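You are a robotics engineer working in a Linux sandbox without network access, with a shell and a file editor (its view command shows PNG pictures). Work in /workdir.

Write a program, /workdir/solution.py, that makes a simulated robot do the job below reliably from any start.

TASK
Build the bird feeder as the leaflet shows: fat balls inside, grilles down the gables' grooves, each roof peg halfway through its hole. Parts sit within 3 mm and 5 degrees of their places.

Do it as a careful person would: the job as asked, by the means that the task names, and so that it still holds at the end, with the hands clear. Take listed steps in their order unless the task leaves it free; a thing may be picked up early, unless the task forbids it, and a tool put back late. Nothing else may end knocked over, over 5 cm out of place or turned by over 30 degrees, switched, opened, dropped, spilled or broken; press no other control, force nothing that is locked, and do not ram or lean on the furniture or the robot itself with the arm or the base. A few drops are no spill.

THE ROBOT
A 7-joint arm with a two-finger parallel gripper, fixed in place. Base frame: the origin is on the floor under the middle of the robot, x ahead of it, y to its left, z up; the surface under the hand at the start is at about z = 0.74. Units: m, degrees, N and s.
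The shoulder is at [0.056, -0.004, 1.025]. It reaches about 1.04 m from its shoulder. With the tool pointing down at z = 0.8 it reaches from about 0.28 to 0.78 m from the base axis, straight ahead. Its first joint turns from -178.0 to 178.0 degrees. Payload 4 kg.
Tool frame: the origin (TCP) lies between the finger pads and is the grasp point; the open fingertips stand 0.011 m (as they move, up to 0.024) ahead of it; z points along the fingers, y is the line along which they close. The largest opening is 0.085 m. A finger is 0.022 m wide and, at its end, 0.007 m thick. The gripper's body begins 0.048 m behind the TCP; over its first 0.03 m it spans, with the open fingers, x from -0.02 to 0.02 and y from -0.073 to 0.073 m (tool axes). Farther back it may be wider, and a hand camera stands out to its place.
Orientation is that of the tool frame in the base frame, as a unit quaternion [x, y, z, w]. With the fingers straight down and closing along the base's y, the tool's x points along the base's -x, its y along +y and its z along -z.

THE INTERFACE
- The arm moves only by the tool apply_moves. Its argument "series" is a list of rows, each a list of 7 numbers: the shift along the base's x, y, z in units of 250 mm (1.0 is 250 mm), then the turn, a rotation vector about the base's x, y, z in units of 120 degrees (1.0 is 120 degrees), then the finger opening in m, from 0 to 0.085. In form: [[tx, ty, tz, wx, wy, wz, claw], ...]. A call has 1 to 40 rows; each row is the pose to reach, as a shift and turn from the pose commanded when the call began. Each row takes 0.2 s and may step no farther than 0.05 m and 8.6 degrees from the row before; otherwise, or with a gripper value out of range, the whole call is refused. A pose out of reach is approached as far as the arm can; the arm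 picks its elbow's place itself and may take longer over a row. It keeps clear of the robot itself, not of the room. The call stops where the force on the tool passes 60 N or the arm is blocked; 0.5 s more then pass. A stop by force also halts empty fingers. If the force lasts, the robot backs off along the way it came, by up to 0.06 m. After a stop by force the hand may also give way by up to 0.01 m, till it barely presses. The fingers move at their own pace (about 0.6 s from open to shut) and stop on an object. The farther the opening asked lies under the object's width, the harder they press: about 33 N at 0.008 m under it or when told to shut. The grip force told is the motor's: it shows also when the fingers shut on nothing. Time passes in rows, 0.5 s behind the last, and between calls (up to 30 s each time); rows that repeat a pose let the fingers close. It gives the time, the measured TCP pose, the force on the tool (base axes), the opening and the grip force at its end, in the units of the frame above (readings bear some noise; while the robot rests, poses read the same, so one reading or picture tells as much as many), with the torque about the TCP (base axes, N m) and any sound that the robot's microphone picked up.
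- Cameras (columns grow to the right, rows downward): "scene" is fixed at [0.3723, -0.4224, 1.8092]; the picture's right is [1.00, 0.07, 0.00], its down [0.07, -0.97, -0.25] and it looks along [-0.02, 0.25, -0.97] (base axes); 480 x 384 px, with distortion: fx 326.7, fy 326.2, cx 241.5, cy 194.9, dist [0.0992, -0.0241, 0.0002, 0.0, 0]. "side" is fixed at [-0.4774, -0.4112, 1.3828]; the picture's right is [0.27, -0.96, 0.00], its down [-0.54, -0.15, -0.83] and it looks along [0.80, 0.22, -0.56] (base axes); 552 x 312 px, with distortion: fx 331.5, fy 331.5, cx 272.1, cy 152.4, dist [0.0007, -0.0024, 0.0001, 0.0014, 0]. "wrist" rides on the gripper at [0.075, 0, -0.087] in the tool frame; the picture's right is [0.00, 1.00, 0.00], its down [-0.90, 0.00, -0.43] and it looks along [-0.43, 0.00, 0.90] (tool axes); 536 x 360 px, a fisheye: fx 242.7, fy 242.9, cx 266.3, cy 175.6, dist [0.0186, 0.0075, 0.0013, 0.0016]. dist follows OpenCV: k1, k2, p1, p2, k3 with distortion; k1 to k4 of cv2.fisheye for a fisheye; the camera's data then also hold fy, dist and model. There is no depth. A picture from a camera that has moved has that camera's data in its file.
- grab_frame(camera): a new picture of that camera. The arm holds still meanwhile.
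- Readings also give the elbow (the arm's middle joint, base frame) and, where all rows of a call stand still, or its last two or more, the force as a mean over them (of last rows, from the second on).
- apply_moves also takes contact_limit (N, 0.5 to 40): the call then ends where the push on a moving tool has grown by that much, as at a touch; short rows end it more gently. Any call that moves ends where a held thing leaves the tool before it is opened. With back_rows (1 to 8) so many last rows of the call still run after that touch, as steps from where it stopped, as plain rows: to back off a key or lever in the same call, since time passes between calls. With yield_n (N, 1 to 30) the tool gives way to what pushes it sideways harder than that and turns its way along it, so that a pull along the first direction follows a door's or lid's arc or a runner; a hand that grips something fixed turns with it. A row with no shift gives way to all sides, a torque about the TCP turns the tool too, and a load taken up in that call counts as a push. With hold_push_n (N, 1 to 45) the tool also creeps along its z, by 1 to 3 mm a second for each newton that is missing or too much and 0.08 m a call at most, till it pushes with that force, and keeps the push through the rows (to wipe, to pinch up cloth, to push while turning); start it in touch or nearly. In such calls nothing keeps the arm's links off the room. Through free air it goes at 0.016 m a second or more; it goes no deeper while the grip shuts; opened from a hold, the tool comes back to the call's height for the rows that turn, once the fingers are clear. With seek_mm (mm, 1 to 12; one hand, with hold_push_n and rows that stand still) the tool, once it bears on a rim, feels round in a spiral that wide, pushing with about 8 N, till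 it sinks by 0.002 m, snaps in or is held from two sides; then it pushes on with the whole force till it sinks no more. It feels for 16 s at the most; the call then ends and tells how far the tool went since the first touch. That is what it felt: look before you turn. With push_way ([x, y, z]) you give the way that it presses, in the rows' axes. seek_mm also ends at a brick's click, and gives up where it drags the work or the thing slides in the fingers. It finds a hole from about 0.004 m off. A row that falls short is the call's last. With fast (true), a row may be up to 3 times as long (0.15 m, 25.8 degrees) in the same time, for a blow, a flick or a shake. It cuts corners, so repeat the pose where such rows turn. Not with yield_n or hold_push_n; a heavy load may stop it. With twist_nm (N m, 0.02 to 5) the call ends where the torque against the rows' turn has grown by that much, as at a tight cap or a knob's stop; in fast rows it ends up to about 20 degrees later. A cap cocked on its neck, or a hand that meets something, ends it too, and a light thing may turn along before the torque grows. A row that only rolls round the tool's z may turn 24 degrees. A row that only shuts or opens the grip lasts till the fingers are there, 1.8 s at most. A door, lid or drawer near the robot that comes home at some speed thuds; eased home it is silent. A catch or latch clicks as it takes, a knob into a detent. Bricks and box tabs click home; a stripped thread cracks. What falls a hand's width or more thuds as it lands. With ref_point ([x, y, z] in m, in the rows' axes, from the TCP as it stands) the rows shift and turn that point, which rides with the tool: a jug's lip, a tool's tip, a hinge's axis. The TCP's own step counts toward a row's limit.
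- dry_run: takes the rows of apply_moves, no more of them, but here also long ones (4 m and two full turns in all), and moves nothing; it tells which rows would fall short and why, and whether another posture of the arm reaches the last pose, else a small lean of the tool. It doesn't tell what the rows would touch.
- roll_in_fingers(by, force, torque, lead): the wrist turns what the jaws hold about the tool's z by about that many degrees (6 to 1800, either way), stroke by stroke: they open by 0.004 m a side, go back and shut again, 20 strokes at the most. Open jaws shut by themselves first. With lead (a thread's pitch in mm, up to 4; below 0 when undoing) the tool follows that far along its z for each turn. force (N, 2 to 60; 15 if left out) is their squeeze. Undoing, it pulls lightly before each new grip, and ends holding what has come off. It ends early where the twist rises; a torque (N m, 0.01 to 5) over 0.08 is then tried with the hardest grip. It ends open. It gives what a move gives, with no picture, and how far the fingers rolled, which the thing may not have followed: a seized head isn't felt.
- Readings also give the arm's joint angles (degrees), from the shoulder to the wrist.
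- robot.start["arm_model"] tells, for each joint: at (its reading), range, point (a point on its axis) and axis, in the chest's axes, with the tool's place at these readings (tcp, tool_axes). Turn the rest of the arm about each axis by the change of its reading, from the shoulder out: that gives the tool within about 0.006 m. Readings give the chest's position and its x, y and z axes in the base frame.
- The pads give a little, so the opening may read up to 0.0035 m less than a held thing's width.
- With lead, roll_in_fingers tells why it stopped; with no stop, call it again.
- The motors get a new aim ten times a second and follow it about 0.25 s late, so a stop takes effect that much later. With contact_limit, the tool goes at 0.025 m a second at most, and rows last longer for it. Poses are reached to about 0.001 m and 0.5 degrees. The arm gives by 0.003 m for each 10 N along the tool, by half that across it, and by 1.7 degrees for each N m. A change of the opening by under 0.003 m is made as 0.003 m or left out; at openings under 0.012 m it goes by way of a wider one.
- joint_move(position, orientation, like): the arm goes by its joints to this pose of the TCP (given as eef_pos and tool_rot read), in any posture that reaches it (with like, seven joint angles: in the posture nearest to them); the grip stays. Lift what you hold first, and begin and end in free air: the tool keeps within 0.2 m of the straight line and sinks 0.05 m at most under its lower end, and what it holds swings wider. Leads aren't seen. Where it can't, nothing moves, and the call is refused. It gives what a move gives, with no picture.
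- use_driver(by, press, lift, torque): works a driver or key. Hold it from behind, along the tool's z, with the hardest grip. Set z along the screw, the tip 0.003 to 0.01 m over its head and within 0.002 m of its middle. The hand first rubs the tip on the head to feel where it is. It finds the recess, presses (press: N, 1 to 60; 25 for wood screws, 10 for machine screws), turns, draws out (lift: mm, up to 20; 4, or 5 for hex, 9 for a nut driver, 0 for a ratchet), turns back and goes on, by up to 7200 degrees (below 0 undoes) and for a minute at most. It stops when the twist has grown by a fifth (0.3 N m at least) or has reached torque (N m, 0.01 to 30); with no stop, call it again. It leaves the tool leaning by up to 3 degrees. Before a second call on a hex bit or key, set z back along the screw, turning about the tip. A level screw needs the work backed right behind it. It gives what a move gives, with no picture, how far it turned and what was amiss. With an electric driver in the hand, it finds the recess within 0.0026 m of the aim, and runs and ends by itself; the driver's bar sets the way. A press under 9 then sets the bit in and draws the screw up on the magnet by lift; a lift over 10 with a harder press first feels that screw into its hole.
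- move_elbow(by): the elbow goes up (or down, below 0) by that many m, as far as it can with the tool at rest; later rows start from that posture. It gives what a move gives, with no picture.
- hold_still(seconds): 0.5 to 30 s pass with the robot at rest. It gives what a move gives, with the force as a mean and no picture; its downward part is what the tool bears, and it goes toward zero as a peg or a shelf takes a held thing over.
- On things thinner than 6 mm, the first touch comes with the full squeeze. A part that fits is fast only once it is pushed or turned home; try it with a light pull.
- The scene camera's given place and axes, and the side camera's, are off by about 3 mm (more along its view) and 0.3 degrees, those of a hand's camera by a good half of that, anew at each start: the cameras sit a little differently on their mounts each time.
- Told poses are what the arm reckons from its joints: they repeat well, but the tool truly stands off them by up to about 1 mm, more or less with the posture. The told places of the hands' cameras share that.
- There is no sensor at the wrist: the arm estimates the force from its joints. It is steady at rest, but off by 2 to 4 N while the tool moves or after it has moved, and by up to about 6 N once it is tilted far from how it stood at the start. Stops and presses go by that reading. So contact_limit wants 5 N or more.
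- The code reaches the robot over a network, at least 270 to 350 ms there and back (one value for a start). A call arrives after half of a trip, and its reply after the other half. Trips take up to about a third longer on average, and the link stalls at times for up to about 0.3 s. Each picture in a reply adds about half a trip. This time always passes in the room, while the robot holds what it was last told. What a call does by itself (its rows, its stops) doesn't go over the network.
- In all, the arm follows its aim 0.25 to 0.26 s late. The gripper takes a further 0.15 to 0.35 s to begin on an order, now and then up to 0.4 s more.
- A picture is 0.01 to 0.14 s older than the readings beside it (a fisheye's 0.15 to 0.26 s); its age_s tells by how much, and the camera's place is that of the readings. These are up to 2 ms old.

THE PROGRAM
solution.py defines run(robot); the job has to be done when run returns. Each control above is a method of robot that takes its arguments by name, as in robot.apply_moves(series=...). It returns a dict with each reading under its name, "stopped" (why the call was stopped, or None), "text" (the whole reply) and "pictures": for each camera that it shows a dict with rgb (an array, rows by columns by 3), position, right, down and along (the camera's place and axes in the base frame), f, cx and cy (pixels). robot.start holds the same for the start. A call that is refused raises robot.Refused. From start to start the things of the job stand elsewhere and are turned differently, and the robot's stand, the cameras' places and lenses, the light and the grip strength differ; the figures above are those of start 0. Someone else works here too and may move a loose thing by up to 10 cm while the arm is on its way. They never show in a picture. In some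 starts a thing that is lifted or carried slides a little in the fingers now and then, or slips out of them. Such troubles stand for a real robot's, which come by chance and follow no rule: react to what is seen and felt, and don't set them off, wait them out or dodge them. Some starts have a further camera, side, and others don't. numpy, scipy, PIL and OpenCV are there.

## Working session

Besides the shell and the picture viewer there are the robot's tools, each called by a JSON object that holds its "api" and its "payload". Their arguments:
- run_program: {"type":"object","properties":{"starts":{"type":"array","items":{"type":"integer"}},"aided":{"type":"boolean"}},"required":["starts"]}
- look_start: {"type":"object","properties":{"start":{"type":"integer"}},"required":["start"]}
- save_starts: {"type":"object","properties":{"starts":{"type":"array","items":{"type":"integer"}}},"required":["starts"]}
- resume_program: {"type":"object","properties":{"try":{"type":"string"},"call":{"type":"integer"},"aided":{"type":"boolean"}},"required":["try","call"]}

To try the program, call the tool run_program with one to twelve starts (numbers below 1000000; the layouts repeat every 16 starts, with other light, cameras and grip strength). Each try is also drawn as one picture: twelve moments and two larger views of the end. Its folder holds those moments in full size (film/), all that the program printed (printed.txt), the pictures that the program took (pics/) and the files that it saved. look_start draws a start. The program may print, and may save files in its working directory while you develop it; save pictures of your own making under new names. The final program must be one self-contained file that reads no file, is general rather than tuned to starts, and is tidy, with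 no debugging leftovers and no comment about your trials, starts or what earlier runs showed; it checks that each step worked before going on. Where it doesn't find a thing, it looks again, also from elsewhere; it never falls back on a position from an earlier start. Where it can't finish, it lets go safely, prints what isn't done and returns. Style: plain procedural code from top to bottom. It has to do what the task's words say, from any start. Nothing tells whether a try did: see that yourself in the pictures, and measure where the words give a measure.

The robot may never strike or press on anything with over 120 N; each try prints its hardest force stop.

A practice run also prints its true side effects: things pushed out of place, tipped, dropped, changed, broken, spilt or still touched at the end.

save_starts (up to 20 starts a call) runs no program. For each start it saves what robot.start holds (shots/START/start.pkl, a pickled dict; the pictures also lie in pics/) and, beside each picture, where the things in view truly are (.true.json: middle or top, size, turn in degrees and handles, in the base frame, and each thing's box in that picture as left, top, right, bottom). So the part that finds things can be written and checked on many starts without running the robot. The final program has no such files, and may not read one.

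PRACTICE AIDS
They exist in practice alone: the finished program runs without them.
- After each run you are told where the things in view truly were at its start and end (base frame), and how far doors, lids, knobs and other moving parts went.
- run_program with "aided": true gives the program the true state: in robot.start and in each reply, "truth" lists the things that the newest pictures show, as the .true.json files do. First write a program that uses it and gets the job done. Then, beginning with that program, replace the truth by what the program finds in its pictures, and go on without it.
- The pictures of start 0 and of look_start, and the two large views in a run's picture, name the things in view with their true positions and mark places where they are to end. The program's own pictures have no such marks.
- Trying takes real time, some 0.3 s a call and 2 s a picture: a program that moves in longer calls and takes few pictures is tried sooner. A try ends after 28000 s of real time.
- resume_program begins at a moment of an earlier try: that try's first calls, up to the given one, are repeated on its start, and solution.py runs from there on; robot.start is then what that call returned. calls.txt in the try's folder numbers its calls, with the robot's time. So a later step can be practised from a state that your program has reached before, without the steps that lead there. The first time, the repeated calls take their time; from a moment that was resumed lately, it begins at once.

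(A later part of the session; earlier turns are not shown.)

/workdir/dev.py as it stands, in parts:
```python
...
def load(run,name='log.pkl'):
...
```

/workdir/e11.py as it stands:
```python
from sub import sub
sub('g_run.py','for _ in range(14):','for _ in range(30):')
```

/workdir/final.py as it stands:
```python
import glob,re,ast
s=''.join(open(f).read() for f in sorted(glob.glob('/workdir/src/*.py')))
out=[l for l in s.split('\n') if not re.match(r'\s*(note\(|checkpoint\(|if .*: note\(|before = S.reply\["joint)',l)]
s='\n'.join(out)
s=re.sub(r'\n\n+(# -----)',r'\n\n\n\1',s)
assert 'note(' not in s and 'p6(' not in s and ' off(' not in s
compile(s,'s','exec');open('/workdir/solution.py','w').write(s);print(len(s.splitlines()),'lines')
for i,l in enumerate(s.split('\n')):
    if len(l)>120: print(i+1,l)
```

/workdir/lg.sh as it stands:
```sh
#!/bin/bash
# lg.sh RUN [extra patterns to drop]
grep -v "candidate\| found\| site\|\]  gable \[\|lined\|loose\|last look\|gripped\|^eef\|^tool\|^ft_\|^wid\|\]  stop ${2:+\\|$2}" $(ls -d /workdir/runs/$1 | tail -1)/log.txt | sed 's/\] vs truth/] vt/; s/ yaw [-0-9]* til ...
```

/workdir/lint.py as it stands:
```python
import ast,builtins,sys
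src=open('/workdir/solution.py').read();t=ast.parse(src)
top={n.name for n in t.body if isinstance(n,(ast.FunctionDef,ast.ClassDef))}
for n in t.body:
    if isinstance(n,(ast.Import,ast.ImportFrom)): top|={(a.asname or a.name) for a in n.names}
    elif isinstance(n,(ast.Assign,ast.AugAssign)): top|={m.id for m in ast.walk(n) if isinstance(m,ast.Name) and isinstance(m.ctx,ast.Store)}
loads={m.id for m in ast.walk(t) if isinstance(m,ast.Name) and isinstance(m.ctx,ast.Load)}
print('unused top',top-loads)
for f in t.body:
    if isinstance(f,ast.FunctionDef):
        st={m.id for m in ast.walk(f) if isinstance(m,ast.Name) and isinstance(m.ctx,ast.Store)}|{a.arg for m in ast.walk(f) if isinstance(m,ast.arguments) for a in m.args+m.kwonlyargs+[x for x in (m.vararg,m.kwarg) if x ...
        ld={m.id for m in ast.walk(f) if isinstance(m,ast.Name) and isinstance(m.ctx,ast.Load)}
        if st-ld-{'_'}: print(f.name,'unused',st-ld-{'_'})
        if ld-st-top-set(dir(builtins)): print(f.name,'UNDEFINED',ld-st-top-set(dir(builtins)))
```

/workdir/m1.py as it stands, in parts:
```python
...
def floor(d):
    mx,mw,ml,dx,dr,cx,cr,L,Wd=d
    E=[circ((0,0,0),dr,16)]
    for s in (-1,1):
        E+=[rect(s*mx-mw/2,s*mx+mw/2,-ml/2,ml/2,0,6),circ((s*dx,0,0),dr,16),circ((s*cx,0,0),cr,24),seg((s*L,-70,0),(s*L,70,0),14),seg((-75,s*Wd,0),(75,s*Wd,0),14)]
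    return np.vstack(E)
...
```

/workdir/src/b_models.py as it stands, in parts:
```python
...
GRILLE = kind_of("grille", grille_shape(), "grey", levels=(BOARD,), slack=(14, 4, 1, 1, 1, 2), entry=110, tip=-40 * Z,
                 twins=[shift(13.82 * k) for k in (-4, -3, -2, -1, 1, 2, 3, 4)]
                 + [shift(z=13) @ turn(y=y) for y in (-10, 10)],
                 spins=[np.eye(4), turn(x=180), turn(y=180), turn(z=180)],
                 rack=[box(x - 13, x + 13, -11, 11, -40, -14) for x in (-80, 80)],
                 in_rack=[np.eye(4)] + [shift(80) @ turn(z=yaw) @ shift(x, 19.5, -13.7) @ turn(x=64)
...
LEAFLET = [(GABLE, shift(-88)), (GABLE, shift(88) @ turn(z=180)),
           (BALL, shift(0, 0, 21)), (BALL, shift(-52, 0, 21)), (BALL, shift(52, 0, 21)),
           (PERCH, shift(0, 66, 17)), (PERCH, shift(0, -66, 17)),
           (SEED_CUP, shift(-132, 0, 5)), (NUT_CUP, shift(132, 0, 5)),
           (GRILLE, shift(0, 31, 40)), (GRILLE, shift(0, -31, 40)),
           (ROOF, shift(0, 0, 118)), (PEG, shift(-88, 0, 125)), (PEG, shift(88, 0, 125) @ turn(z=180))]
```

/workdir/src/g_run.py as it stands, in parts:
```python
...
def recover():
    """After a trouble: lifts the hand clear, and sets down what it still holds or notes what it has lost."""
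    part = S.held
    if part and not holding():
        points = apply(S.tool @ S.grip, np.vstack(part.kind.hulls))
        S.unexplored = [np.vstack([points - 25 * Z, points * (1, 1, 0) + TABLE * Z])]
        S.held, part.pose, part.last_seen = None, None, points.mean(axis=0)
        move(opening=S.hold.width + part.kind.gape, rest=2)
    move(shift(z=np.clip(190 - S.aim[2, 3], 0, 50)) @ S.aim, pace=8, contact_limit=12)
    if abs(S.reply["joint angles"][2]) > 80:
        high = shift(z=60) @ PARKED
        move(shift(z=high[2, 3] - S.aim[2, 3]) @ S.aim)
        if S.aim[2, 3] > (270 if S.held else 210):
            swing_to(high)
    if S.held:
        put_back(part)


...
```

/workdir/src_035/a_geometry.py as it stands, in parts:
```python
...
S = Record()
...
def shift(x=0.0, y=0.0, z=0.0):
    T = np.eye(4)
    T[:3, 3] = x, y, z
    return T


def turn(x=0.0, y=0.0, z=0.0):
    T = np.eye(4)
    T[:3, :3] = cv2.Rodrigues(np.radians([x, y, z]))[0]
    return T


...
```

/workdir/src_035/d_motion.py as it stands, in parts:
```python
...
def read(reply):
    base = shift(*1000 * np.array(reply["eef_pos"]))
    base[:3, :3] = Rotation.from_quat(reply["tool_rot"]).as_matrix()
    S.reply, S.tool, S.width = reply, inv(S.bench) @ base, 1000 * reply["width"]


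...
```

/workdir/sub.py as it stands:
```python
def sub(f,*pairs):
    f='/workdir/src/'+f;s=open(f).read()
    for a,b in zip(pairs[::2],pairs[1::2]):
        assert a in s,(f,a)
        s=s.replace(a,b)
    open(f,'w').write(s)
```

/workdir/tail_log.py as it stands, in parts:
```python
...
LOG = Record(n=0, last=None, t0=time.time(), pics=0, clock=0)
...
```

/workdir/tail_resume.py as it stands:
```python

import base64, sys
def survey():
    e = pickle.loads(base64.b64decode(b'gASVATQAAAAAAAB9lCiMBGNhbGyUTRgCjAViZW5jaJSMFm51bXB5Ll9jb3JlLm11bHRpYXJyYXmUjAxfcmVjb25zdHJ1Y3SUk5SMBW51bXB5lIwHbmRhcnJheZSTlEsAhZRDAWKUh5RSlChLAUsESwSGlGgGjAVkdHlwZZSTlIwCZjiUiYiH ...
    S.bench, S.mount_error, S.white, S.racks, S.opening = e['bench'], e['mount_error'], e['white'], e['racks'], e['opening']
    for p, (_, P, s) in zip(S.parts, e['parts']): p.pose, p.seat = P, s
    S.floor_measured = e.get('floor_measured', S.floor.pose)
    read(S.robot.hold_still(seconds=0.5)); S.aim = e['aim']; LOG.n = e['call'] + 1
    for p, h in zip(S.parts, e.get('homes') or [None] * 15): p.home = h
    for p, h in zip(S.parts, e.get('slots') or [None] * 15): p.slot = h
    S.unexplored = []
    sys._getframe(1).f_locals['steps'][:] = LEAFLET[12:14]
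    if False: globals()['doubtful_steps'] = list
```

```bash
cd /workdir; cat tail_drop2.py; sed -n 186,201p src/b_models.py; grep -n "^57[0-9]\|^58[0-2]" runs/038_start2203/calls.txt | cut -c1-140
```

```text
real_put = put
def put(part, seat):
    if TODO.pop(id(seat), None):
        kind = part.kind
        spin = best_landing(kind, seat, S.hold, surroundings())[1]
        target = way_in(kind, seat)[2] @ spin @ inv(S.grip)
        obstacles = surroundings()
        A = risen(S.aim, obstacles)
        path = [A] + next(routes(A, risen(target, obstacles), obstacles))
        k = RNG[0].integers(0, max(1, int(0.6 * len(path)))) * (RNG[0].random() < 0.55)
        keep = S.opening
        if k: move(*path[:k])
        move(path[k], opening=min(85, S.hold.width + 12), rest=2)
        note('DROP', kind.name, k, len(path), p6(S.tool)[:3])
        S.reply['finger_force'] = 0
        raise Trouble('forced drop')
    real_put(part, seat)
TODO, RNG = {}, []
def real_run(robot):
    S.robot, S.bench, S.mount_error = robot, shift(z=776), np.eye(4)
    S.floor, S.held, S.racks, S.unexplored, S.searches = part_of(FLOOR), None, [], UNEXPLORED, 0
    S.parts = [S.floor] + [part_of(kind) for kind, _ in LEAFLET]
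    read(robot.start)
    S.aim, S.opening = S.tool, 85.0
    RNG.append(np.random.default_rng(int(robot.start['pictures']['wrist']['rgb'].sum())))
    survey()
    order, drops = PLANS[RNG[0].integers(len(PLANS))]
    TODO.update({id(LEAFLET[k][1]): True for k in drops})
    for step in order:
        checkpoint(*LEAFLET[step])
        try:
            do_step(*LEAFLET[step])
        except Exception as e:
            note('FAILED', LEAFLET[step][0].name, repr(e) if isinstance(e, Trouble) else traceback.format_exc())
            if step < 2: break
            try: recover()
            except Exception: pass
    clear_away()
PLANS = [((0, 1, 5, 6, 7, 8, 9, 10, 11, 12), (7, 9, 10, 11, 12)), ((0, 1, 5, 6, 7, 8, 9, 10, 11, 13), (8, 9, 10, 11, 13))]
PLANS = [((0, 1, 9, 10, 11), (9, 10))]
real_way_in = way_in
ERR = []
def way_in(kind, seat):
    end, way, wait = real_way_in(kind, seat)
    if kind is not ROOF: return end, way, wait
    if not ERR:
        ERR.append(RNG[0].choice([-1.8, -1.3, 1.3, 1.8, 5.0])); note('FAKE roof', ERR[0])
    return end @ shift(ERR[0]), way, wait @ shift(ERR[0])
real_put_back = put_back
def put_back(part):
    if part.kind is ROOF: ERR[:] = [0.0]
    real_put_back(part)
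                 grasps=[grasp((28, 0, 36), 4, 22, lean) for lean in (0, 10)],
                 regrasps=[grasp((x, 0, 36), 4, 10, lean, 10 + abs(x) / 2) for x in range(-50, 51, 25)
                           for lean in (0, -22, 22, -45, 45)]
                 + [grasp((x, 0, 0), 80, corner_depth(2.5, lean), lean, 20 + abs(x) + abs(lean), side=turn(x=90))
                    for x in (-20, 0, 20) for lean in (0, -18, 18, -32, 32)])
ROOF = kind_of("roof", roof_shape(), "red", levels=(BOARD,), slack=(8, 8, 2, 2, 2, 5), entry=33,
               pecks=[(0.35 * k, 0) for k in (0, 2, -2, 4, -4, 1, -1, 3, -3)],
               grasps=[grasp((0, 0, 9), 17, 7 - abs(lean) / 5, lean) for lean in (0, -12, 12)], stands=[],
               regrasps=[grasp((0, 0, 9), 17, corner_depth(7, lean), lean, 20) for lean in (-40, -25, 25, 40)])

LEAFLET = [(GABLE, shift(-88)), (GABLE, shift(88) @ turn(z=180)),
           (BALL, shift(0, 0, 21)), (BALL, shift(-52, 0, 21)), (BALL, shift(52, 0, 21)),
           (PERCH, shift(0, 66, 17)), (PERCH, shift(0, -66, 17)),
           (SEED_CUP, shift(-132, 0, 5)), (NUT_CUP, shift(132, 0, 5)),
           (GRILLE, shift(0, 31, 40)), (GRILLE, shift(0, -31, 40)),
           (ROOF, shift(0, 0, 118)), (PEG, shift(-88, 0, 125)), (PEG, shift(88, 0, 125) @ turn(z=180))]
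570:570 1501.4 s apply_moves
571:571 1502.7 s apply_moves
572:572 1507.5 s apply_moves
573:573 1509.0 s apply_moves
574:574 1510.2 s apply_moves
575:575 1512.4 s apply_moves
576:576 1514.3 s apply_moves
577:577 1515.3 s apply_moves
578:578 1516.8 s apply_moves
579:579 1519.7 s apply_moves
580:580 1520.7 s apply_moves
581:581 1521.8 s apply_moves
582:582 1523.2 s apply_moves
```

```bash
cd /workdir; PYTHONPATH=. python - <<'E'
from sub import sub
sub('g_run.py', '''    if abs(S.reply["joint angles"][2]) > 80:
''', '''    if abs(S.reply["joint angles"][2]) > 80 or S.reply["joint angles"][5] < 0:
''', '''    """After a trouble: lifts the hand clear, and sets down what it still holds or notes what it has lost."""''',
'''    """After a trouble: lifts the hand clear, unwinds a twisted arm or a flipped wrist, and sets down what the hand
    still holds or notes what it has lost."""''')
import pickle, base64
E=[]
with open('runs/038_start2203/check.pkl','rb') as f:
    while True:
        try: E.append(pickle.load(f))
        except EOFError: break
e=[x for x in E if x['call']==518][0]
open('tail_flip.py','w').write(f'''
import base64, sys
def survey():
    e = pickle.loads(base64.b64decode({base64.b64encode(pickle.dumps(e))!r}))
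    S.bench, S.mount_error, S.white, S.racks, S.opening = e['bench'], e['mount_error'], e['white'], e['racks'], 20
    for p, (_, P, s) in zip(S.parts, e['parts']): p.pose, p.seat = P, s
    S.floor_measured = e.get('floor_measured', S.floor.pose)
    read(S.robot.hold_still(seconds=0.5)); S.aim = S.tool; LOG.n = 579
    for p, h in zip(S.parts, e.get('homes') or [None] * 15): p.home = h
    for p, h in zip(S.parts, e.get('slots') or [None] * 15): p.slot = h
    for p in S.parts:
        if p.kind is GRILLE and p.seat is None: p.pose = shift(-272.59, -91.1, 16) @ turn(z=179.83)
    S.unexplored = []
    sys._getframe(1).f_locals['steps'][:] = LEAFLET[10:12]
    globals()['doubtful_steps'] = list
''')
E
python build.py log flip
```

```text
1860 lines
```

{"api": "resume_program", "payload": {"try": "038_start2203", "call": 578, "aided": true}}

```text
start 2203: the program ran to its end; ended at 1682 s after 77 calls; force stops 0; side effects: none; picture: runs/039_start2203/film.png
truly, at the start (base frame, m): green gable middle [0.495, 0.425, 0.832], turned -90.0 degrees; wire grille middle [0.4, 0.399, 0.792], turned -90.0 degrees; short roof peg middle [0.295, 0.047, 0.767], turned -90.0 degrees; long perch middle [0.295, 0.21, 0.767], turned -90.0 degrees; sunflower seed cup middle [0.199, 0.437, 0.762], turned -119.0 degrees; green gable middle [0.495, 0.355, 0.832], turned 90.0 degrees; wire grille middle [0.345, 0.399, 0.792], turned -90.0 degrees; short roof peg middle [0.25, 0.047, 0.767], turned -90.0 degrees; long perch middle [0.25, 0.21, 0.767], turned -90.0 degrees; peanut cup middle [0.453, 0.475, 0.767], turned -21.0 degrees; fat ball middle [0.255, -0.04, 0.781], turned -90.0 degrees; fat ball middle [0.255, -0.12, 0.781], turned -90.0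 degrees; fat ball middle [0.193, -0.251, 0.764], turned -35.0 degrees; red feeder roof middle [0.425, -0.15, 0.78], turned 0.0 degrees; feeder floor middle [0.435, 0.125, 0.776], turned -90.0 degrees; joinery board middle [0.38, 0.125, 0.759], turned -90.0 degrees
truly, at the end (base frame, m): green gable middle [0.435, 0.037, 0.838], turned -90.0 degrees; wire grille middle [0.466, 0.125, 0.816], turned -90.0 degrees; short roof peg middle [0.295, 0.047, 0.767], turned -90.0 degrees; long perch middle [0.295, 0.21, 0.767], turned -90.0 degrees; sunflower seed cup middle [0.199, 0.437, 0.762], turned -119.0 degrees; green gable middle [0.434, 0.213, 0.838], turned 90.0 degrees; wire grille middle [0.403, 0.125, 0.816], turned 90.0 degrees; short roof peg middle [0.25, 0.047, 0.767], turned -90.0 degrees; long perch middle [0.25, 0.21, 0.767], turned -90.0 degrees; peanut cup middle [0.453, 0.475, 0.767], turned -21.0 degrees; fat ball middle [0.255, -0.04, 0.781], turned -90.0 degrees; fat ball middle [0.255, -0.12, 0.781], turned -90.0 degrees; fat ball middle [0.193, -0.251, 0.764], turned -35.0 degrees; red feeder roof middle [0.436, 0.125, 0.884], turned 90.0 degrees; joinery board middle [0.38, 0.125, 0.759], turned -90.0 degrees; feeder floor middle [0.435, 0.125, 0.776], turned -90.0 degrees
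The feeder is built.
```

```bash
cd /workdir; ./lg.sh 039_start2203 | cut -c1-140 | head -50
```

```text
[1/0]  joints [51.9, 37.0, -6.6, 82.2, -175.5, -61.4, -174.9] [353.5 433.9 124.3] [244.42 0.35 -0.09]
[579/0] ===== grille [0. -31. 40.] call 579 real 1323 cpu 1 clock 1518.2
[580/0]  joints [51.9, 37.0, -6.6, 82.2, -175.5, -61.4, -174.9] [-307.54 -82.36 124.] [334.33 0.35 -0.09]
[580/0]  short [-34.95 -13.29 -21.97 21.94 13.9 63.27] [-272.59 -69.06 146.07] [270. 25. -0.] [51.9, 37.0, -6.6, 82.2, -175.5, -61.4, -174.9
[581/0]  joints [51.9, 37.0, -6.6, 82.2, -175.5, -61.4, -174.9] [-307.54 -82.36 124.1] [334.33 0.35 -0.09]
[581/0]  short [-35.05 -13.29 -22.07 21.94 13.9 63.27] [-272.59 -69.06 146.07] [270. 25. 0.] [51.9, 37.0, -6.6, 82.2, -175.5, -61.4, -174.9]
[582/0]  joints [51.6, 36.7, -6.8, 82.8, -175.7, -60.7, -174.8] [-307.64 -82.36 124.] [334.33 0.35 -0.09]
[582/0]  short [-34.95 -13.19 -21.97 22.18 14.26 63.21] [-272.59 -69.06 146.07] [270. 25. -0.] [51.6, 36.7, -6.8, 82.8, -175.7, -60.7, -174.
[582/0] TROUBLE the arm fell short
[583/0]  joints [51.3, 33.7, -7.4, 78.2, -175.9, -68.2, -174.5] [-307.54 -82.26 124.1] [334.33 -0.03 -0.26]
[584/0]  joints [51.5, 30.2, -8.6, 55.3, -176.0, -94.6, -174.1] [-307.54 -82.26 174.1] [334.33 -0.03 -0.26]
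[585/0]  joints [32.2, -9.9, 1.2, 104.3, 0.0, 85.4, -31.2] [-307.54 -82.26 330.] [334.33 -0.03 -0.26]
[589/2] located grille [-275.04 -91.65 15.76 0.  0.03 179.91] 0.64 0.69 vs truth [-1.4 -0.6 -0.2] t 180
[589/2] plan 1.8 [359.91 -0. -0.02] 20
[598/4]  swing 0.0 0000000000000002689999999999864200000000
[598/4]  swung [-0.15 0. -0.36 0. 0. 0.] vt [0. 0.3 -0.4] t 180
[600/5] grip [-0. 0.16 -0. -0.13 -0. 0.06] 0.55 [-0. 0.16 -0. -0.13 -0. 0.06] 0 vs truth [-0.8 -0.4 -0.5] t 180
[602/6] grip [-0. 0.19 -0. -0.16 -0. 0.08] 0.62 [-0. 0.19 -0. -0.16 -0. 0.08] 0 vs truth [-0.2 0.2 0.] t 180
[611/7]  swing 0.25 0000000000000001368999999999999999998741
[614/7] put 0 1.17 [-0.57 0.2 1.13] [-0.08 0.08 -0.08] [-0.6, 1.8, 0.5] False False
[621/9] located grille [0.13 -32.83 40.17 0.13 0.  0.08] 0.63 0.85 vs truth [-1.3 0.6 0.2] t 180
[621/9] FITTED grille 1.6 0.2 TRUE [1.4 -33.5 40.] t 180 floor [1.5 -1.5 0.]
[621/9]  splay -0.1 ['vs truth [-0.4 0.6 -0.2] t 0', 'vs truth [-0.6 -0. -0.3] t 0']
[621/9] ===== roof [0. 0. 118.] call 621 real 1530 cpu 4 clock 1618.0
[623/9]  elbow [-13.6, 25.8, 27.6] [-25.3, 24.4, 10.7] [0.05 0.5 0.22 0.1 -0.13 0.06] clock: 1624.5 eef_pos: [0.4259, -0.1552, 0.9326] tool_
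[626/11] located roof [276.17 -11.54 13.13 0.01 -0. 89.86] 0.74 0.74 vs truth [-0.3 0.4 -0.9] t 0
[626/11] plan 0.0 [269.86 -0.01 -0.] 33
[635/13] grip [0.18 -0.15 -0.13 -0.01 -0.02 0.03] 0.59 [0.2 -0.13 -0.12 -0.02 -0.04 0.01] 0.59 vs truth [-0.5 -0.8 -0.9] t 0
[637/14] grip [0.16 -0.08 -0.11 0.08 0.02 0.09] 0.63 [0.16 -0.07 -0.12 0.11 0.02 0.09] 0.63 vs truth [-0. 0.1 -1.] t 0
[644/15] grip [-0.08 -0.07 -0.68 0.11 0.3 0.09] 0.57 [-0.14 -0.06 -0.84 0.25 0.38 0.09] 0.57 vs truth [0.1 -0.3 0.5] t 0
[646/15] put 0 0.44 [0.57 0.52 0.44] [-0.16 -0.06 0.12] [-1.4, 1.9, 1.8] False False
[653/17] located roof [1.31 -0.65 117.01 0.16 0.01 0.02] 0.63 0.62 vs truth [-0.2 -0.2 -1.] t 0
[653/17] FITTED roof 0.8 0.2 TRUE [1.5 -0.5 118.] t 0 floor [1.5 -1.5 0.]
[655/17]  joints [15.7, -8.2, -13.0, 113.7, -1.8, 74.2, -27.9] [6.85 -0.89 261.36] [180. 15. 0.]
[655/17] END real 1664 cpu 6 clock 1681.7
```

```bash
cd /workdir; python final.py; python lint.py; cp -r src src_040; cp solution.py solution_040.py; diff solution_036.py solution.py
```

```text
1757 lines
unused top {'run'}
246a247,249
> PECKS = np.array([0.35 * np.sqrt(k) * np.array([np.cos(2.4 * k), np.sin(2.4 * k)]) for k in range(18)])
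> 
> 
253,254c256,257
<     rack is what holds it on the board. To be taken anew it is moved by one of its grasps or regrasps, and set down
<     in_rack or on a free spot in one of its stands."""
---
>     pecks are the offsets at which it is tried there; rack is what holds it on the board. To be taken anew it is
>     moved by one of its grasps or regrasps, and set down in_rack or on a free spot in one of its stands."""
257c260
<                   reach=420, rack=[], squeeze=9, gape=16, tip=np.zeros(3), lead_in=None, short=0,
---
>                   reach=420, rack=[], squeeze=9, gape=16, tip=np.zeros(3), lead_in=None, short=0, pecks=PECKS,
315c318
<                play=(0.7, 0.5, 0.15, 0.1, 0.2, 0.3), sliding=(3, 0.5, 0.15, 0.1, 0.2, 0.3))
---
>                play=(0.7, 0.5, 0.15, 0.1, 0.2, 0.3), sliding=(3, 0.5, 0.15, 0.1, 0.2, 0.3), pecks=3 * PECKS[:10])
325c328
<                  sides=((180, 15), (270, 25)), play=(0, 0.7, 0, 0.25, 0, 0.3), sliding=None,
---
>                  sides=((180, 15), (270, 25)), play=(0, 0.7, 0, 0.25, 0, 0.3), sliding=None, pecks=PECKS[:7],
332a336
>                pecks=[(0.35 * k, 0) for k in (0, 2, -2, 4, -4, 1, -1, 3, -3)],
1165d1168
< PECKS = np.array([0.35 * np.sqrt(k) * np.array([np.cos(2.4 * k), np.sin(2.4 * k)]) for k in range(18)])
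1444c1447
<     for attempt, (u, v) in enumerate({"roof peg": 3 * PECKS[:10], "grille": PECKS[:7]}.get(kind.name, PECKS)):
---
>     for attempt, (u, v) in enumerate(kind.pecks):
1678c1681,1682
<     """After a trouble: lifts the hand clear, and sets down what it still holds or notes what it has lost."""
---
>     """After a trouble: lifts the hand clear, unwinds a twisted arm or a flipped wrist, and sets down what the hand
>     still holds or notes what it has lost."""
1686c1690
<     if abs(S.reply["joint angles"][2]) > 80:
---
>     if abs(S.reply["joint angles"][2]) > 80 or S.reply["joint angles"][5] < 0:
1697c1701
<     for _ in range(14):
---
>     for _ in range(30):
```

{"api": "run_program", "payload": {"starts": [4012,4013,4014,4015,4016,4017,4018,4019,4020,4021,4022,4023]}}

```text
start 4012: the program ran to its end; ended at 1049 s after 520 calls; force stops 0; side effects: none; picture: runs/040_start4012/film.png
truly, at the start (base frame, m): green gable middle [0.686, -0.156, 0.832], turned -135.0 degrees; wire grille middle [0.6, -0.107, 0.792], turned -135.0 degrees; short roof peg middle [0.277, -0.281, 0.767], turned -135.0 degrees; long perch middle [0.392, -0.166, 0.767], turned -135.0 degrees; sunflower seed cup middle [0.574, 0.018, 0.767], turned -155.0 degrees; green gable middle [0.636, -0.205, 0.832], turned 45.0 degrees; wire grille middle [0.561, -0.068, 0.792], turned -135.0 degrees; short roof peg middle [0.245, -0.25, 0.767], turned -135.0 degrees; long perch middle [0.361, -0.134, 0.767], turned -135.0 degrees; peanut cup middle [0.483, 0.058, 0.763], turned 38.0 degrees; fat ball middle [0.187, -0.315, 0.781], turned -135.0 degrees; fat ball middle [0.131, -0.371, 0.781], turned -135.0 degrees; fat ball middle [0.074, -0.428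, 0.781], turned -135.0 degrees; red feeder roof middle [0.23, -0.513, 0.78], turned -45.0 degrees; feeder floor middle [0.431, -0.326, 0.776], turned -135.0 degrees; joinery board middle [0.393, -0.287, 0.759], turned -135.0 degrees
truly, at the end (base frame, m): green gable middle [0.368, -0.387, 0.838], turned -135.0 degrees; wire grille middle [0.454, -0.346, 0.816], turned -135.0 degrees; short roof peg middle [0.493, -0.263, 0.9], turned 45.0 degrees; long perch middle [0.478, -0.371, 0.793], turned -135.0 degrees; sunflower seed cup middle [0.525, -0.232, 0.781], turned 97.0 degrees; green gable middle [0.493, -0.262, 0.838], turned 45.0 degrees; wire grille middle [0.41, -0.302, 0.816], turned -135.0 degrees; short roof peg middle [0.368, -0.388, 0.9], turned -135.0 degrees; long perch middle [0.384, -0.278, 0.793], turned -135.0 degrees; peanut cup middle [0.338, -0.417, 0.781], turned -25.0 degrees; fat ball middle [0.431, -0.325, 0.797], turned -75.0 degrees; fat ball middle [0.468, -0.288, 0.797], turned -16.0 degrees; fat ball middle [0.394, -0.362, 0.797], turned 164.0 degrees; red feeder roof middle [0.43, -0.325, 0.884], turned -135.0 degrees; joinery board middle [0.393, -0.287, 0.759], turned -135.0 degrees; feeder floor middle [0.431, -0.325, 0.776], turned -135.0 degrees
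The feeder is built.

start 4013: the program ran to its end; ended at 1305 s after 665 calls; force stops 0; side effects: none; picture: runs/040_start4013/film.png
truly, at the start (base frame, m): green gable middle [0.721, -0.12, 0.832], turned -135.0 degrees; wire grille middle [0.636, -0.072, 0.792], turned -135.0 degrees; short roof peg middle [0.312, -0.246, 0.767], turned -135.0 degrees; long perch middle [0.428, -0.131, 0.767], turned -135.0 degrees; sunflower seed cup middle [0.563, 0.105, 0.767], turned 131.0 degrees; green gable middle [0.672, -0.17, 0.832], turned 45.0 degrees; wire grille middle [0.597, -0.033, 0.792], turned -135.0 degrees; short roof peg middle [0.281, -0.214, 0.767], turned -135.0 degrees; long perch middle [0.396, -0.099, 0.767], turned -135.0 degrees; peanut cup middle [0.735, -0.049, 0.767], turned 14.0 degrees; fat ball middle [0.275, -0.328, 0.776], turned -145.0 degrees; fat ball middle [0.166, -0.336, 0.781], turned -135.0 degrees; fat ball middle [0.053, -0.392, 0.776], turned 104.0 degrees; red feeder roof middle [0.265, -0.477, 0.78], turned -45.0 degrees; joinery board middle [0.428, -0.251, 0.759], turned -135.0 degrees; feeder floor middle [0.467, -0.29, 0.776], turned -135.0 degrees
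truly, at the end (base frame, m): green gable middle [0.404, -0.352, 0.838], turned -135.0 degrees; wire grille middle [0.489, -0.312, 0.816], turned -135.0 degrees; short roof peg middle [0.528, -0.228, 0.9], turned -135.0 degrees; long perch middle [0.513, -0.337, 0.793], turned -135.0 degrees; sunflower seed cup middle [0.559, -0.198, 0.781], turned -169.0 degrees; green gable middle [0.528, -0.228, 0.838], turned 45.0 degrees; wire grille middle [0.445, -0.268, 0.816], turned -135.0 degrees; short roof peg middle [0.403, -0.353, 0.9], turned -135.0 degrees; long perch middle [0.419, -0.244, 0.793], turned -135.0 degrees; peanut cup middle [0.373, -0.384, 0.781], turned 14.0 degrees; fat ball middle [0.466, -0.291, 0.797], turned -117.0 degrees; fat ball middle [0.503, -0.254, 0.797], turned -15.0 degrees; fat ball middle [0.429, -0.328, 0.797], turned 30.0 degrees; red feeder roof middle [0.466, -0.29, 0.884], turned -135.0 degrees; joinery board middle [0.428, -0.252, 0.759], turned -135.0 degrees; feeder floor middle [0.466, -0.291, 0.776], turned -135.0 degrees
The feeder is built.

start 4014: the program ran to its end; ended at 1121 s after 487 calls; force stops 0; side effects: none; picture: runs/040_start4014/film.png
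truly, at the start (base frame, m): green gable middle [0.757, -0.085, 0.832], turned -135.0 degrees; wire grille middle [0.671, -0.036, 0.792], turned -135.0 degrees; short roof peg middle [0.348, -0.211, 0.767], turned -135.0 degrees; long perch middle [0.463, -0.096, 0.767], turned -135.0 degrees; sunflower seed cup middle [0.56, 0.075, 0.767], turned 52.0 degrees; green gable middle [0.707, -0.134, 0.832], turned 45.0 degrees; wire grille middle [0.632, 0.003, 0.792], turned -135.0 degrees; short roof peg middle [0.316, -0.179, 0.767], turned -135.0 degrees; long perch middle [0.431, -0.064, 0.767], turned -135.0 degrees; peanut cup middle [0.428, 0.007, 0.762], turned -160.0 degrees; fat ball middle [0.258, -0.244, 0.781], turned -135.0 degrees; fat ball middle [0.201, -0.301, 0.781], turned -135.0 degrees; fat ball middle [0.145, -0.357, 0.781], turned -135.0 degrees; red feeder roof middle [0.3, -0.442, 0.78], turned -45.0 degrees
truly, at the end (base frame, m): green gable middle [0.44, -0.317, 0.838], turned -135.0 degrees; wire grille middle [0.525, -0.277, 0.816], turned -135.0 degrees; short roof peg middle [0.347, -0.211, 0.767], turned -134.0 degrees; long perch middle [0.55, -0.301, 0.793], turned -135.0 degrees; sunflower seed cup middle [0.596, -0.162, 0.781], turned -177.0 degrees; green gable middle [0.565, -0.193, 0.838], turned 45.0 degrees; wire grille middle [0.33, -0.148, 0.765], turned -45.0 degrees; short roof peg middle [0.314, -0.181, 0.767], turned -136.0 degrees; long perch middle [0.456, -0.208, 0.793], turned -135.0 degrees; peanut cup middle [0.41, -0.348, 0.781], turned 124.0 degrees; fat ball middle [0.502, -0.255, 0.797], turned -90.0 degrees; fat ball middle [0.539, -0.218, 0.797], turned -15.0 degrees; fat ball middle [0.465, -0.292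, 0.797], turned -165.0 degrees; red feeder roof middle [0.3, -0.442, 0.78], turned -45.0 degrees; joinery board middle [0.463, -0.216, 0.759], turned -135.0 degrees; feeder floor middle [0.502, -0.255, 0.776], turned -135.0 degrees
Stopped: no free way. Not done: grille, roof, roof peg, roof peg

start 4015: the program ran to its end; ended at 1168 s after 588 calls; force stops 0; side effects: none; picture: runs/040_start4015/film.png
truly, at the start (base frame, m): green gable middle [0.686, -0.085, 0.832], turned -135.0 degrees; wire grille middle [0.6, -0.036, 0.792], turned -135.0 degrees; short roof peg middle [0.277, -0.211, 0.767], turned -135.0 degrees; long perch middle [0.392, -0.096, 0.767], turned -135.0 degrees; sunflower seed cup middle [0.704, -0.011, 0.767], turned -24.0 degrees; green gable middle [0.636, -0.134, 0.832], turned 45.0 degrees; wire grille middle [0.561, 0.003, 0.792], turned -135.0 degrees; short roof peg middle [0.245, -0.179, 0.767], turned -135.0 degrees; long perch middle [0.361, -0.064, 0.767], turned -135.0 degrees; peanut cup middle [0.742, -0.077, 0.767], turned -113.0 degrees; fat ball middle [0.187, -0.244, 0.781], turned -135.0 degrees; fat ball middle [0.131, -0.301, 0.781], turned -135.0 degrees; fat ball middle [0.035, -0.34, 0.776], turned 111.0 degrees; red feeder roof middle [0.23, -0.442, 0.78], turned -45.0 degrees
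truly, at the end (base frame, m): green gable middle [0.369, -0.317, 0.838], turned -135.0 degrees; wire grille middle [0.454, -0.275, 0.816], turned -135.0 degrees; short roof peg middle [0.494, -0.192, 0.9], turned -135.0 degrees; long perch middle [0.478, -0.302, 0.793], turned -135.0 degrees; sunflower seed cup middle [0.525, -0.162, 0.781], turned 84.0 degrees; green gable middle [0.494, -0.192, 0.838], turned 45.0 degrees; wire grille middle [0.411, -0.232, 0.816], turned -135.0 degrees; short roof peg middle [0.369, -0.318, 0.9], turned -135.0 degrees; long perch middle [0.384, -0.208, 0.793], turned -135.0 degrees; fat ball middle [0.431, -0.255, 0.797], turned -75.0 degrees; fat ball middle [0.468, -0.218, 0.797], turned -1.0 degrees; fat ball middle [0.395, -0.291, 0.797], turned 36.0 degrees; red feeder roof middle [0.432, -0.254, 0.884], turned 45.0 degrees; joinery board middle [0.393, -0.216, 0.759], turned -135.0 degrees; feeder floor middle [0.432, -0.255, 0.776], turned -135.0 degrees
The feeder is built.

start 4016: the program ran to its end; ended at 1075 s after 537 calls; force stops 0; side effects: none; picture: runs/040_start4016/film.png
truly, at the start (base frame, m): green gable middle [0.651, -0.12, 0.832], turned -135.0 degrees; wire grille middle [0.565, -0.072, 0.792], turned -135.0 degrees; short roof peg middle [0.242, -0.246, 0.767], turned -135.0 degrees; long perch middle [0.357, -0.131, 0.767], turned -135.0 degrees; sunflower seed cup middle [0.675, -0.055, 0.767], turned -81.0 degrees; green gable middle [0.601, -0.17, 0.832], turned 45.0 degrees; wire grille middle [0.526, -0.033, 0.792], turned -135.0 degrees; short roof peg middle [0.21, -0.214, 0.767], turned -135.0 degrees; long perch middle [0.325, -0.099, 0.767], turned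 -135.0 degrees; peanut cup middle [0.4, 0.03, 0.767], turned 1.0 degrees; fat ball middle [0.152, -0.279, 0.781], turned -135.0 degrees; fat ball middle [0.063, -0.31, 0.776], turned 135.0 degrees; fat ball middle [-0.01, -0.402, 0.776], turned 77.0 degrees; red feeder roof middle [0.194, -0.477, 0.78], turned -45.0 degrees; feeder floor middle [0.396, -0.29, 0.776], turned -135.0 degrees; joinery board middle [0.357, -0.251, 0.759], turned -135.0 degrees
truly, at the end (base frame, m): green gable middle [0.334, -0.352, 0.838], turned -135.0 degrees; wire grille middle [0.419, -0.311, 0.816], turned -135.0 degrees; short roof peg middle [0.458, -0.228, 0.9], turned -135.0 degrees; long perch middle [0.443, -0.336, 0.793], turned -135.0 degrees; sunflower seed cup middle [0.49, -0.196, 0.781], turned 40.0 degrees; green gable middle [0.459, -0.228, 0.838], turned 45.0 degrees; wire grille middle [0.376, -0.267, 0.816], turned 45.0 degrees; short roof peg middle [0.334, -0.353, 0.9], turned -135.0 degrees; long perch middle [0.349, -0.244, 0.793], turned -135.0 degrees; peanut cup middle [0.303, -0.383, 0.781], turned -96.0 degrees; fat ball middle [0.396, -0.29, 0.797], turned 165.0 degrees; fat ball middle [0.433, -0.253, 0.797], turned -121.0 degrees; fat ball middle [0.359, -0.327, 0.797], turned -44.0 degrees; red feeder roof middle [0.397, -0.291, 0.884], turned -135.0 degrees; joinery board middle [0.357, -0.251, 0.759], turned -135.0 degrees; feeder floor middle [0.396, -0.29, 0.776], turned -135.0 degrees
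The feeder is built.

start 4017: the program ran to its end; ended at 1085 s after 535 calls; force stops 0; side effects: none; picture: runs/040_start4017/film.png
truly, at the start (base frame, m): green gable middle [0.651, -0.12, 0.832], turned -135.0 degrees; wire grille middle [0.565, -0.072, 0.792], turned -135.0 degrees; short roof peg middle [0.242, -0.246, 0.767], turned -135.0 degrees; long perch middle [0.357, -0.131, 0.767], turned -135.0 degrees; sunflower seed cup middle [0.52, 0.087, 0.767], turned 69.0 degrees; green gable middle [0.601, -0.17, 0.832], turned 45.0 degrees; wire grille middle [0.526, -0.033, 0.792], turned -135.0 degrees; short roof peg middle [0.21, -0.214, 0.767], turned -135.0 degrees; long perch middle [0.325, -0.099, 0.767], turned -135.0 degrees; peanut cup middle [0.455, 0.049, 0.767], turned 136.0 degrees; fat ball middle [0.152, -0.279, 0.781], turned -135.0 degrees; fat ball middle [0.095, -0.336, 0.781], turned -135.0 degrees; fat ball middle [0.0, -0.41, 0.776], turned -168.0 degrees; red feeder roof middle [0.194, -0.477, 0.78], turned -45.0 degrees; joinery board middle [0.357, -0.251, 0.759], turned -135.0 degrees; feeder floor middle [0.396, -0.29, 0.776], turned -135.0 degrees
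truly, at the end (base frame, m): green gable middle [0.333, -0.352, 0.838], turned -135.0 degrees; wire grille middle [0.418, -0.31, 0.816], turned -135.0 degrees; short roof peg middle [0.458, -0.227, 0.9], turned -135.0 degrees; long perch middle [0.443, -0.336, 0.793], turned -135.0 degrees; sunflower seed cup middle [0.49, -0.196, 0.781], turned 141.0 degrees; green gable middle [0.458, -0.227, 0.838], turned 45.0 degrees; wire grille middle [0.375, -0.267, 0.816], turned -135.0 degrees; short roof peg middle [0.333, -0.352, 0.9], turned -135.0 degrees; long perch middle [0.349, -0.242, 0.793], turned -135.0 degrees; peanut cup middle [0.303, -0.382, 0.781], turned 125.0 degrees; fat ball middle [0.396, -0.29, 0.797], turned -75.0 degrees; fat ball middle [0.433, -0.253, 0.797], turned -15.0 degrees; fat ball middle [0.359, -0.327, 0.797], turned 74.0 degrees; red feeder roof middle [0.395, -0.29, 0.884], turned -135.0 degrees; joinery board middle [0.357, -0.251, 0.759], turned -135.0 degrees; feeder floor middle [0.396, -0.29, 0.776], turned -135.0 degrees
The feeder is built.

start 4018: the program ran to its end; ended at 1096 s after 566 calls; force stops 0; side effects: none; picture: runs/040_start4018/film.png
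truly, at the start (base frame, m): green gable middle [0.595, 0.425, 0.832], turned -90.0 degrees; wire grille middle [0.5, 0.399, 0.792], turned -90.0 degrees; short roof peg middle [0.395, 0.047, 0.767], turned -90.0 degrees; long perch middle [0.395, 0.21, 0.767], turned -90.0 degrees; sunflower seed cup middle [0.294, 0.234, 0.761], turned -163.0 degrees; green gable middle [0.595, 0.355, 0.832], turned 90.0 degrees; wire grille middle [0.445, 0.399, 0.792], turned -90.0 degrees; short roof peg middle [0.35, 0.047, 0.767], turned -90.0 degrees; long perch middle [0.35, 0.21, 0.767], turned -90.0 degrees; peanut cup middle [0.366, 0.408, 0.767], turned 151.0 degrees; fat ball middle [0.355, -0.04, 0.781], turned -90.0 degrees; fat ball middle [0.355, -0.12, 0.781], turned -90.0 degrees; fat ball middle [0.36, -0.295, 0.764], turned 37.0 degrees; red feeder roof middle [0.539, -0.174, 0.78], turned 167.0 degrees; feeder floor middle [0.535, 0.125, 0.776], turned -90.0 degrees; joinery board middle [0.48, 0.125, 0.759], turned -90.0 degrees
truly, at the end (base frame, m): green gable middle [0.535, 0.038, 0.839], turned -90.0 degrees; wire grille middle [0.566, 0.127, 0.816], turned -90.0 degrees; short roof peg middle [0.535, 0.214, 0.9], turned 90.0 degrees; long perch middle [0.6, 0.124, 0.793], turned -90.0 degrees; sunflower seed cup middle [0.535, 0.257, 0.781], turned -91.0 degrees; green gable middle [0.535, 0.214, 0.838], turned 90.0 degrees; wire grille middle [0.504, 0.127, 0.816], turned 90.0 degrees; short roof peg middle [0.535, 0.037, 0.9], turned -90.0 degrees; long perch middle [0.469, 0.125, 0.793], turned 90.0 degrees; peanut cup middle [0.535, -0.006, 0.781], turned 174.0 degrees; fat ball middle [0.535, 0.125, 0.797], turned -31.0 degrees; fat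 ball middle [0.535, 0.177, 0.797], turned 57.0 degrees; fat ball middle [0.535, 0.073, 0.797], turned -127.0 degrees; red feeder roof middle [0.535, 0.125, 0.884], turned -90.0 degrees; joinery board middle [0.48, 0.125, 0.759], turned -90.0 degrees; feeder floor middle [0.535, 0.125, 0.776], turned -90.0 degrees
The feeder is built.

start 4019: the program ran to its end; ended at 1064 s after 516 calls; force stops 0; side effects: none; picture: runs/040_start4019/film.png
truly, at the start (base frame, m): green gable middle [0.757, -0.014, 0.832], turned -135.0 degrees; wire grille middle [0.671, 0.035, 0.792], turned -135.0 degrees; short roof peg middle [0.348, -0.14, 0.767], turned -135.0 degrees; long perch middle [0.463, -0.025, 0.767], turned -135.0 degrees; sunflower seed cup middle [0.613, 0.118, 0.767], turned 169.0 degrees; green gable middle [0.707, -0.064, 0.832], turned 45.0 degrees; wire grille middle [0.632, 0.073, 0.792], turned -135.0 degrees; short roof peg middle [0.316, -0.108, 0.767], turned -135.0 degrees; long perch middle [0.431, 0.007, 0.767], turned -135.0 degrees; peanut cup middle [0.422, 0.072, 0.762], turned -63.0 degrees; fat ball middle [0.258, -0.173, 0.781], turned -135.0 degrees; fat ball middle [0.201, -0.23, 0.781], turned -135.0 degrees; fat ball middle [0.081, -0.355, 0.764], turned -54.0 degrees; red feeder roof middle [0.3, -0.371, 0.78], turned -45.0 degrees; boiled egg middle [0.127, -0.453, 0.772], turned -135.0 degrees; small honey pot middle [0.194, -0.52, 0.766], turned -135.0 degrees
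truly, at the end (base frame, m): green gable middle [0.44, -0.246, 0.838], turned -135.0 degrees; wire grille middle [0.525, -0.205, 0.816], turned -135.0 degrees; short roof peg middle [0.564, -0.122, 0.9], turned -135.0 degrees; long perch middle [0.549, -0.231, 0.793], turned 45.0 degrees; sunflower seed cup middle [0.595, -0.091, 0.781], turned 86.0 degrees; green gable middle [0.564, -0.121, 0.838], turned 45.0 degrees; wire grille middle [0.481, -0.161, 0.816], turned -135.0 degrees; short roof peg middle [0.439, -0.246, 0.9], turned -135.0 degrees; long perch middle [0.455, -0.138, 0.793], turned 45.0 degrees; peanut cup middle [0.41, -0.277, 0.781], turned -134.0 degrees; fat ball middle [0.502, -0.184, 0.797], turned -60.0 degrees; fat ball middle [0.539, -0.147, 0.797], turned -1.0 degrees; fat ball middle [0.465, -0.221, 0.797], turned -151.0 degrees; red feeder roof middle [0.502, -0.184, 0.884], turned 45.0 degrees; joinery board middle [0.463, -0.145, 0.759], turned -135.0 degrees; feeder floor middle [0.502, -0.184, 0.776], turned -135.0 degrees
The feeder is built.

start 4020: the program ran to its end; ended at 1167 s after 562 calls; force stops 0; side effects: none; picture: runs/040_start4020/film.png
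truly, at the start (base frame, m): green gable middle [0.792, -0.12, 0.832], turned -135.0 degrees; wire grille middle [0.706, -0.072, 0.792], turned -135.0 degrees; short roof peg middle [0.383, -0.246, 0.767], turned -135.0 degrees; long perch middle [0.498, -0.131, 0.767], turned -135.0 degrees; sunflower seed cup middle [0.699, 0.095, 0.761], turned 47.0 degrees; green gable middle [0.742, -0.17, 0.832], turned 45.0 degrees; wire grille middle [0.668, -0.033, 0.792], turned -135.0 degrees; short roof peg middle [0.351, -0.214, 0.767], turned -135.0 degrees; long perch middle [0.467, -0.099, 0.767], turned -135.0 degrees; peanut cup middle [0.574, 0.017, 0.767], turned -21.0 degrees; fat ball middle [0.293, -0.279, 0.781], turned -135.0 degrees; fat ball middle [0.216, -0.3, 0.776], turned 124.0 degrees; fat ball middle [0.135, -0.482, 0.764], turned -107.0 degrees; red feeder roof middle [0.306, -0.48, 0.78], turned 42.0 degrees; joinery board middle [0.499, -0.251, 0.759], turned -135.0 degrees; feeder floor middle [0.538, -0.29, 0.776], turned -135.0 degrees
truly, at the end (base frame, m): green gable middle [0.475, -0.351, 0.839], turned -134.0 degrees; wire grille middle [0.56, -0.311, 0.816], turned -135.0 degrees; short roof peg middle [0.6, -0.227, 0.9], turned -135.0 degrees; long perch middle [0.584, -0.337, 0.793], turned -135.0 degrees; sunflower seed cup middle [0.632, -0.196, 0.781], turned -146.0 degrees; green gable middle [0.6, -0.227, 0.838], turned 45.0 degrees; wire grille middle [0.516, -0.267, 0.816], turned 45.0 degrees; short roof peg middle [0.475, -0.351, 0.9], turned -135.0 degrees; long perch middle [0.491, -0.242, 0.793], turned -135.0 degrees; peanut cup middle [0.445, -0.384, 0.781], turned -45.0 degrees; fat ball middle [0.537, -0.29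, 0.797], turned -45.0 degrees; fat ball middle [0.574, -0.253, 0.797], turned -101.0 degrees; fat ball middle [0.501, -0.327, 0.797], turned 142.0 degrees; red feeder roof middle [0.538, -0.29, 0.884], turned 45.0 degrees; joinery board middle [0.499, -0.251, 0.759], turned -135.0 degrees; feeder floor middle [0.538, -0.29, 0.776], turned -135.0 degrees
The feeder is built.

start 4021: the program ran to its end; ended at 1391 s after 687 calls; force stops 0; side effects: none; picture: runs/040_start4021/film.png
truly, at the start (base frame, m): green gable middle [0.495, 0.375, 0.832], turned -90.0 degrees; wire grille middle [0.4, 0.349, 0.792], turned -90.0 degrees; short roof peg middle [0.295, -0.003, 0.767], turned -90.0 degrees; long perch middle [0.295, 0.16, 0.767], turned -90.0 degrees; sunflower seed cup middle [0.265, 0.455, 0.763], turned 133.0 degrees; green gable middle [0.495, 0.305, 0.832], turned 90.0 degrees; wire grille middle [0.345, 0.349, 0.792], turned -90.0 degrees; short roof peg middle [0.25, -0.003, 0.767], turned -90.0 degrees; long perch middle [0.25, 0.16, 0.767], turned -90.0 degrees; peanut cup middle [0.177, 0.298, 0.76], turned 102.0 degrees; fat ball middle [0.255, -0.09, 0.781], turned -90.0 degrees; fat ball middle [0.218, -0.283, 0.776], turned 29.0 degrees; fat ball middle [0.39, -0.319, 0.764], turned 8.0 degrees; red feeder roof middle [0.425, -0.2, 0.78], turned 0.0 degrees
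truly, at the end (base frame, m): green gable middle [0.435, -0.013, 0.838], turned -90.0 degrees; wire grille middle [0.467, 0.077, 0.816], turned 90.0 degrees; short roof peg middle [0.436, 0.164, 0.9], turned -90.0 degrees; long perch middle [0.501, 0.074, 0.793], turned -90.0 degrees; sunflower seed cup middle [0.436, 0.207, 0.781], turned -55.0 degrees; green gable middle [0.436, 0.164, 0.838], turned 90.0 degrees; wire grille middle [0.404, 0.077, 0.816], turned -90.0 degrees; short roof peg middle [0.435, -0.013, 0.9], turned -90.0 degrees; long perch middle [0.369, 0.076, 0.793], turned 90.0 degrees; peanut cup middle [0.436, -0.057, 0.781], turned -117.0 degrees; fat ball middle [0.435, 0.075, 0.797], turned -31.0 degrees; fat ball middle [0.435, 0.023, 0.797], turned -74.0 degrees; fat ball middle [0.435, 0.127, 0.797], turned 174.0 degrees; red feeder roof middle [0.436, 0.075, 0.884], turned 90.0 degrees; joinery board middle [0.38, 0.075, 0.759], turned -90.0 degrees; feeder floor middle [0.435, 0.075, 0.776], turned -90.0 degrees
The feeder is built.

start 4022: the program ran to its end; ended at 1060 s after 526 calls; force stops 0; side effects: none; picture: runs/040_start4022/film.png
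truly, at the start (base frame, m): green gable middle [0.686, -0.085, 0.832], turned -135.0 degrees; wire grille middle [0.6, -0.036, 0.792], turned -135.0 degrees; short roof peg middle [0.277, -0.211, 0.767], turned -135.0 degrees; long perch middle [0.392, -0.096, 0.767], turned -135.0 degrees; sunflower seed cup middle [0.715, 0.008, 0.761], turned -92.0 degrees; green gable middle [0.636, -0.134, 0.832], turned 45.0 degrees; wire grille middle [0.561, 0.003, 0.792], turned -135.0 degrees; short roof peg middle [0.245, -0.179, 0.767], turned -135.0 degrees; long perch middle [0.361, -0.064, 0.767], turned -135.0 degrees; peanut cup middle [0.499, 0.008, 0.767], turned -68.0 degrees; fat ball middle [0.187, -0.244, 0.781], turned -135.0 degrees; fat ball middle [0.131, -0.301, 0.781], turned -135.0 degrees; fat ball middle [-0.054, -0.399, 0.764], turned -164.0 degrees; red feeder roof middle [0.23, -0.442, 0.78], turned -45.0 degrees; feeder floor middle [0.431, -0.255, 0.776], turned -135.0 degrees; joinery board middle [0.393, -0.216, 0.759], turned -135.0 degrees
truly, at the end (base frame, m): green gable middle [0.369, -0.317, 0.839], turned -135.0 degrees; wire grille middle [0.454, -0.276, 0.816], turned 45.0 degrees; short roof peg middle [0.495, -0.192, 0.9], turned -135.0 degrees; long perch middle [0.479, -0.301, 0.793], turned -135.0 degrees; sunflower seed cup middle [0.525, -0.162, 0.781], turned 74.0 degrees; green gable middle [0.494, -0.192, 0.838], turned 45.0 degrees; wire grille middle [0.411, -0.232, 0.816], turned -135.0 degrees; short roof peg middle [0.369, -0.317, 0.9], turned -135.0 degrees; long perch middle [0.385, -0.208, 0.793], turned -135.0 degrees; peanut cup middle [0.338, -0.348, 0.781], turned 77.0 degrees; fat ball middle [0.431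, -0.255, 0.797], turned -75.0 degrees; fat ball middle [0.468, -0.218, 0.797], turned -15.0 degrees; fat ball middle [0.395, -0.292, 0.797], turned 56.0 degrees; red feeder roof middle [0.432, -0.255, 0.884], turned 45.0 degrees; joinery board middle [0.393, -0.216, 0.759], turned -135.0 degrees; feeder floor middle [0.432, -0.255, 0.776], turned -135.0 degrees
The feeder is built.

start 4023: the program ran to its end; ended at 1228 s after 646 calls; force stops 0; side effects: none; picture: runs/040_start4023/film.png
truly, at the start (base frame, m): green gable middle [0.65, -0.191, 0.832], turned -135.0 degrees; wire grille middle [0.565, -0.142, 0.792], turned -135.0 degrees; short roof peg middle [0.242, -0.317, 0.767], turned -135.0 degrees; long perch middle [0.357, -0.202, 0.767], turned -135.0 degrees; sunflower seed cup middle [0.453, 0.002, 0.767], turned -42.0 degrees; green gable middle [0.601, -0.241, 0.832], turned 45.0 degrees; wire grille middle [0.526, -0.103, 0.792], turned -135.0 degrees; short roof peg middle [0.21, -0.285, 0.767], turned -135.0 degrees; long perch middle [0.325, -0.17, 0.767], turned -135.0 degrees; peanut cup middle [0.267, -0.15, 0.761], turned 173.0 degrees; fat ball middle [-0.047, -0.483, 0.764], turned 113.0 degrees; fat ball middle [0.095, -0.407, 0.781], turned -135.0 degrees; fat ball middle [0.039, -0.463, 0.781], turned -135.0 degrees; red feeder roof middle [0.194, -0.548, 0.78], turned -45.0 degrees; joinery board middle [0.357, -0.322, 0.759], turned -135.0 degrees; feeder floor middle [0.396, -0.361, 0.776], turned -135.0 degrees
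truly, at the end (base frame, m): green gable middle [0.334, -0.424, 0.838], turned -135.0 degrees; wire grille middle [0.419, -0.382, 0.816], turned -135.0 degrees; short roof peg middle [0.459, -0.298, 0.9], turned -135.0 degrees; long perch middle [0.443, -0.407, 0.793], turned -135.0 degrees; sunflower seed cup middle [0.49, -0.267, 0.781], turned 69.0 degrees; green gable middle [0.459, -0.298, 0.838], turned 45.0 degrees; wire grille middle [0.375, -0.338, 0.816], turned -135.0 degrees; short roof peg middle [0.334, -0.423, 0.9], turned 45.0 degrees; long perch middle [0.349, -0.314, 0.793], turned -135.0 degrees; peanut cup middle [0.303, -0.453, 0.781], turned 99.0 degrees; fat ball middle [0.359, -0.397, 0.797], turned 7.0 degrees; fat ball middle [0.396, -0.361, 0.797], turned -74.0 degrees; fat ball middle [0.433, -0.324, 0.797], turned 14.0 degrees; red feeder roof middle [0.396, -0.361, 0.884], turned 45.0 degrees; joinery board middle [0.357, -0.322, 0.759], turned -135.0 degrees; feeder floor middle [0.396, -0.361, 0.776], turned -135.0 degrees
The feeder is built.
```

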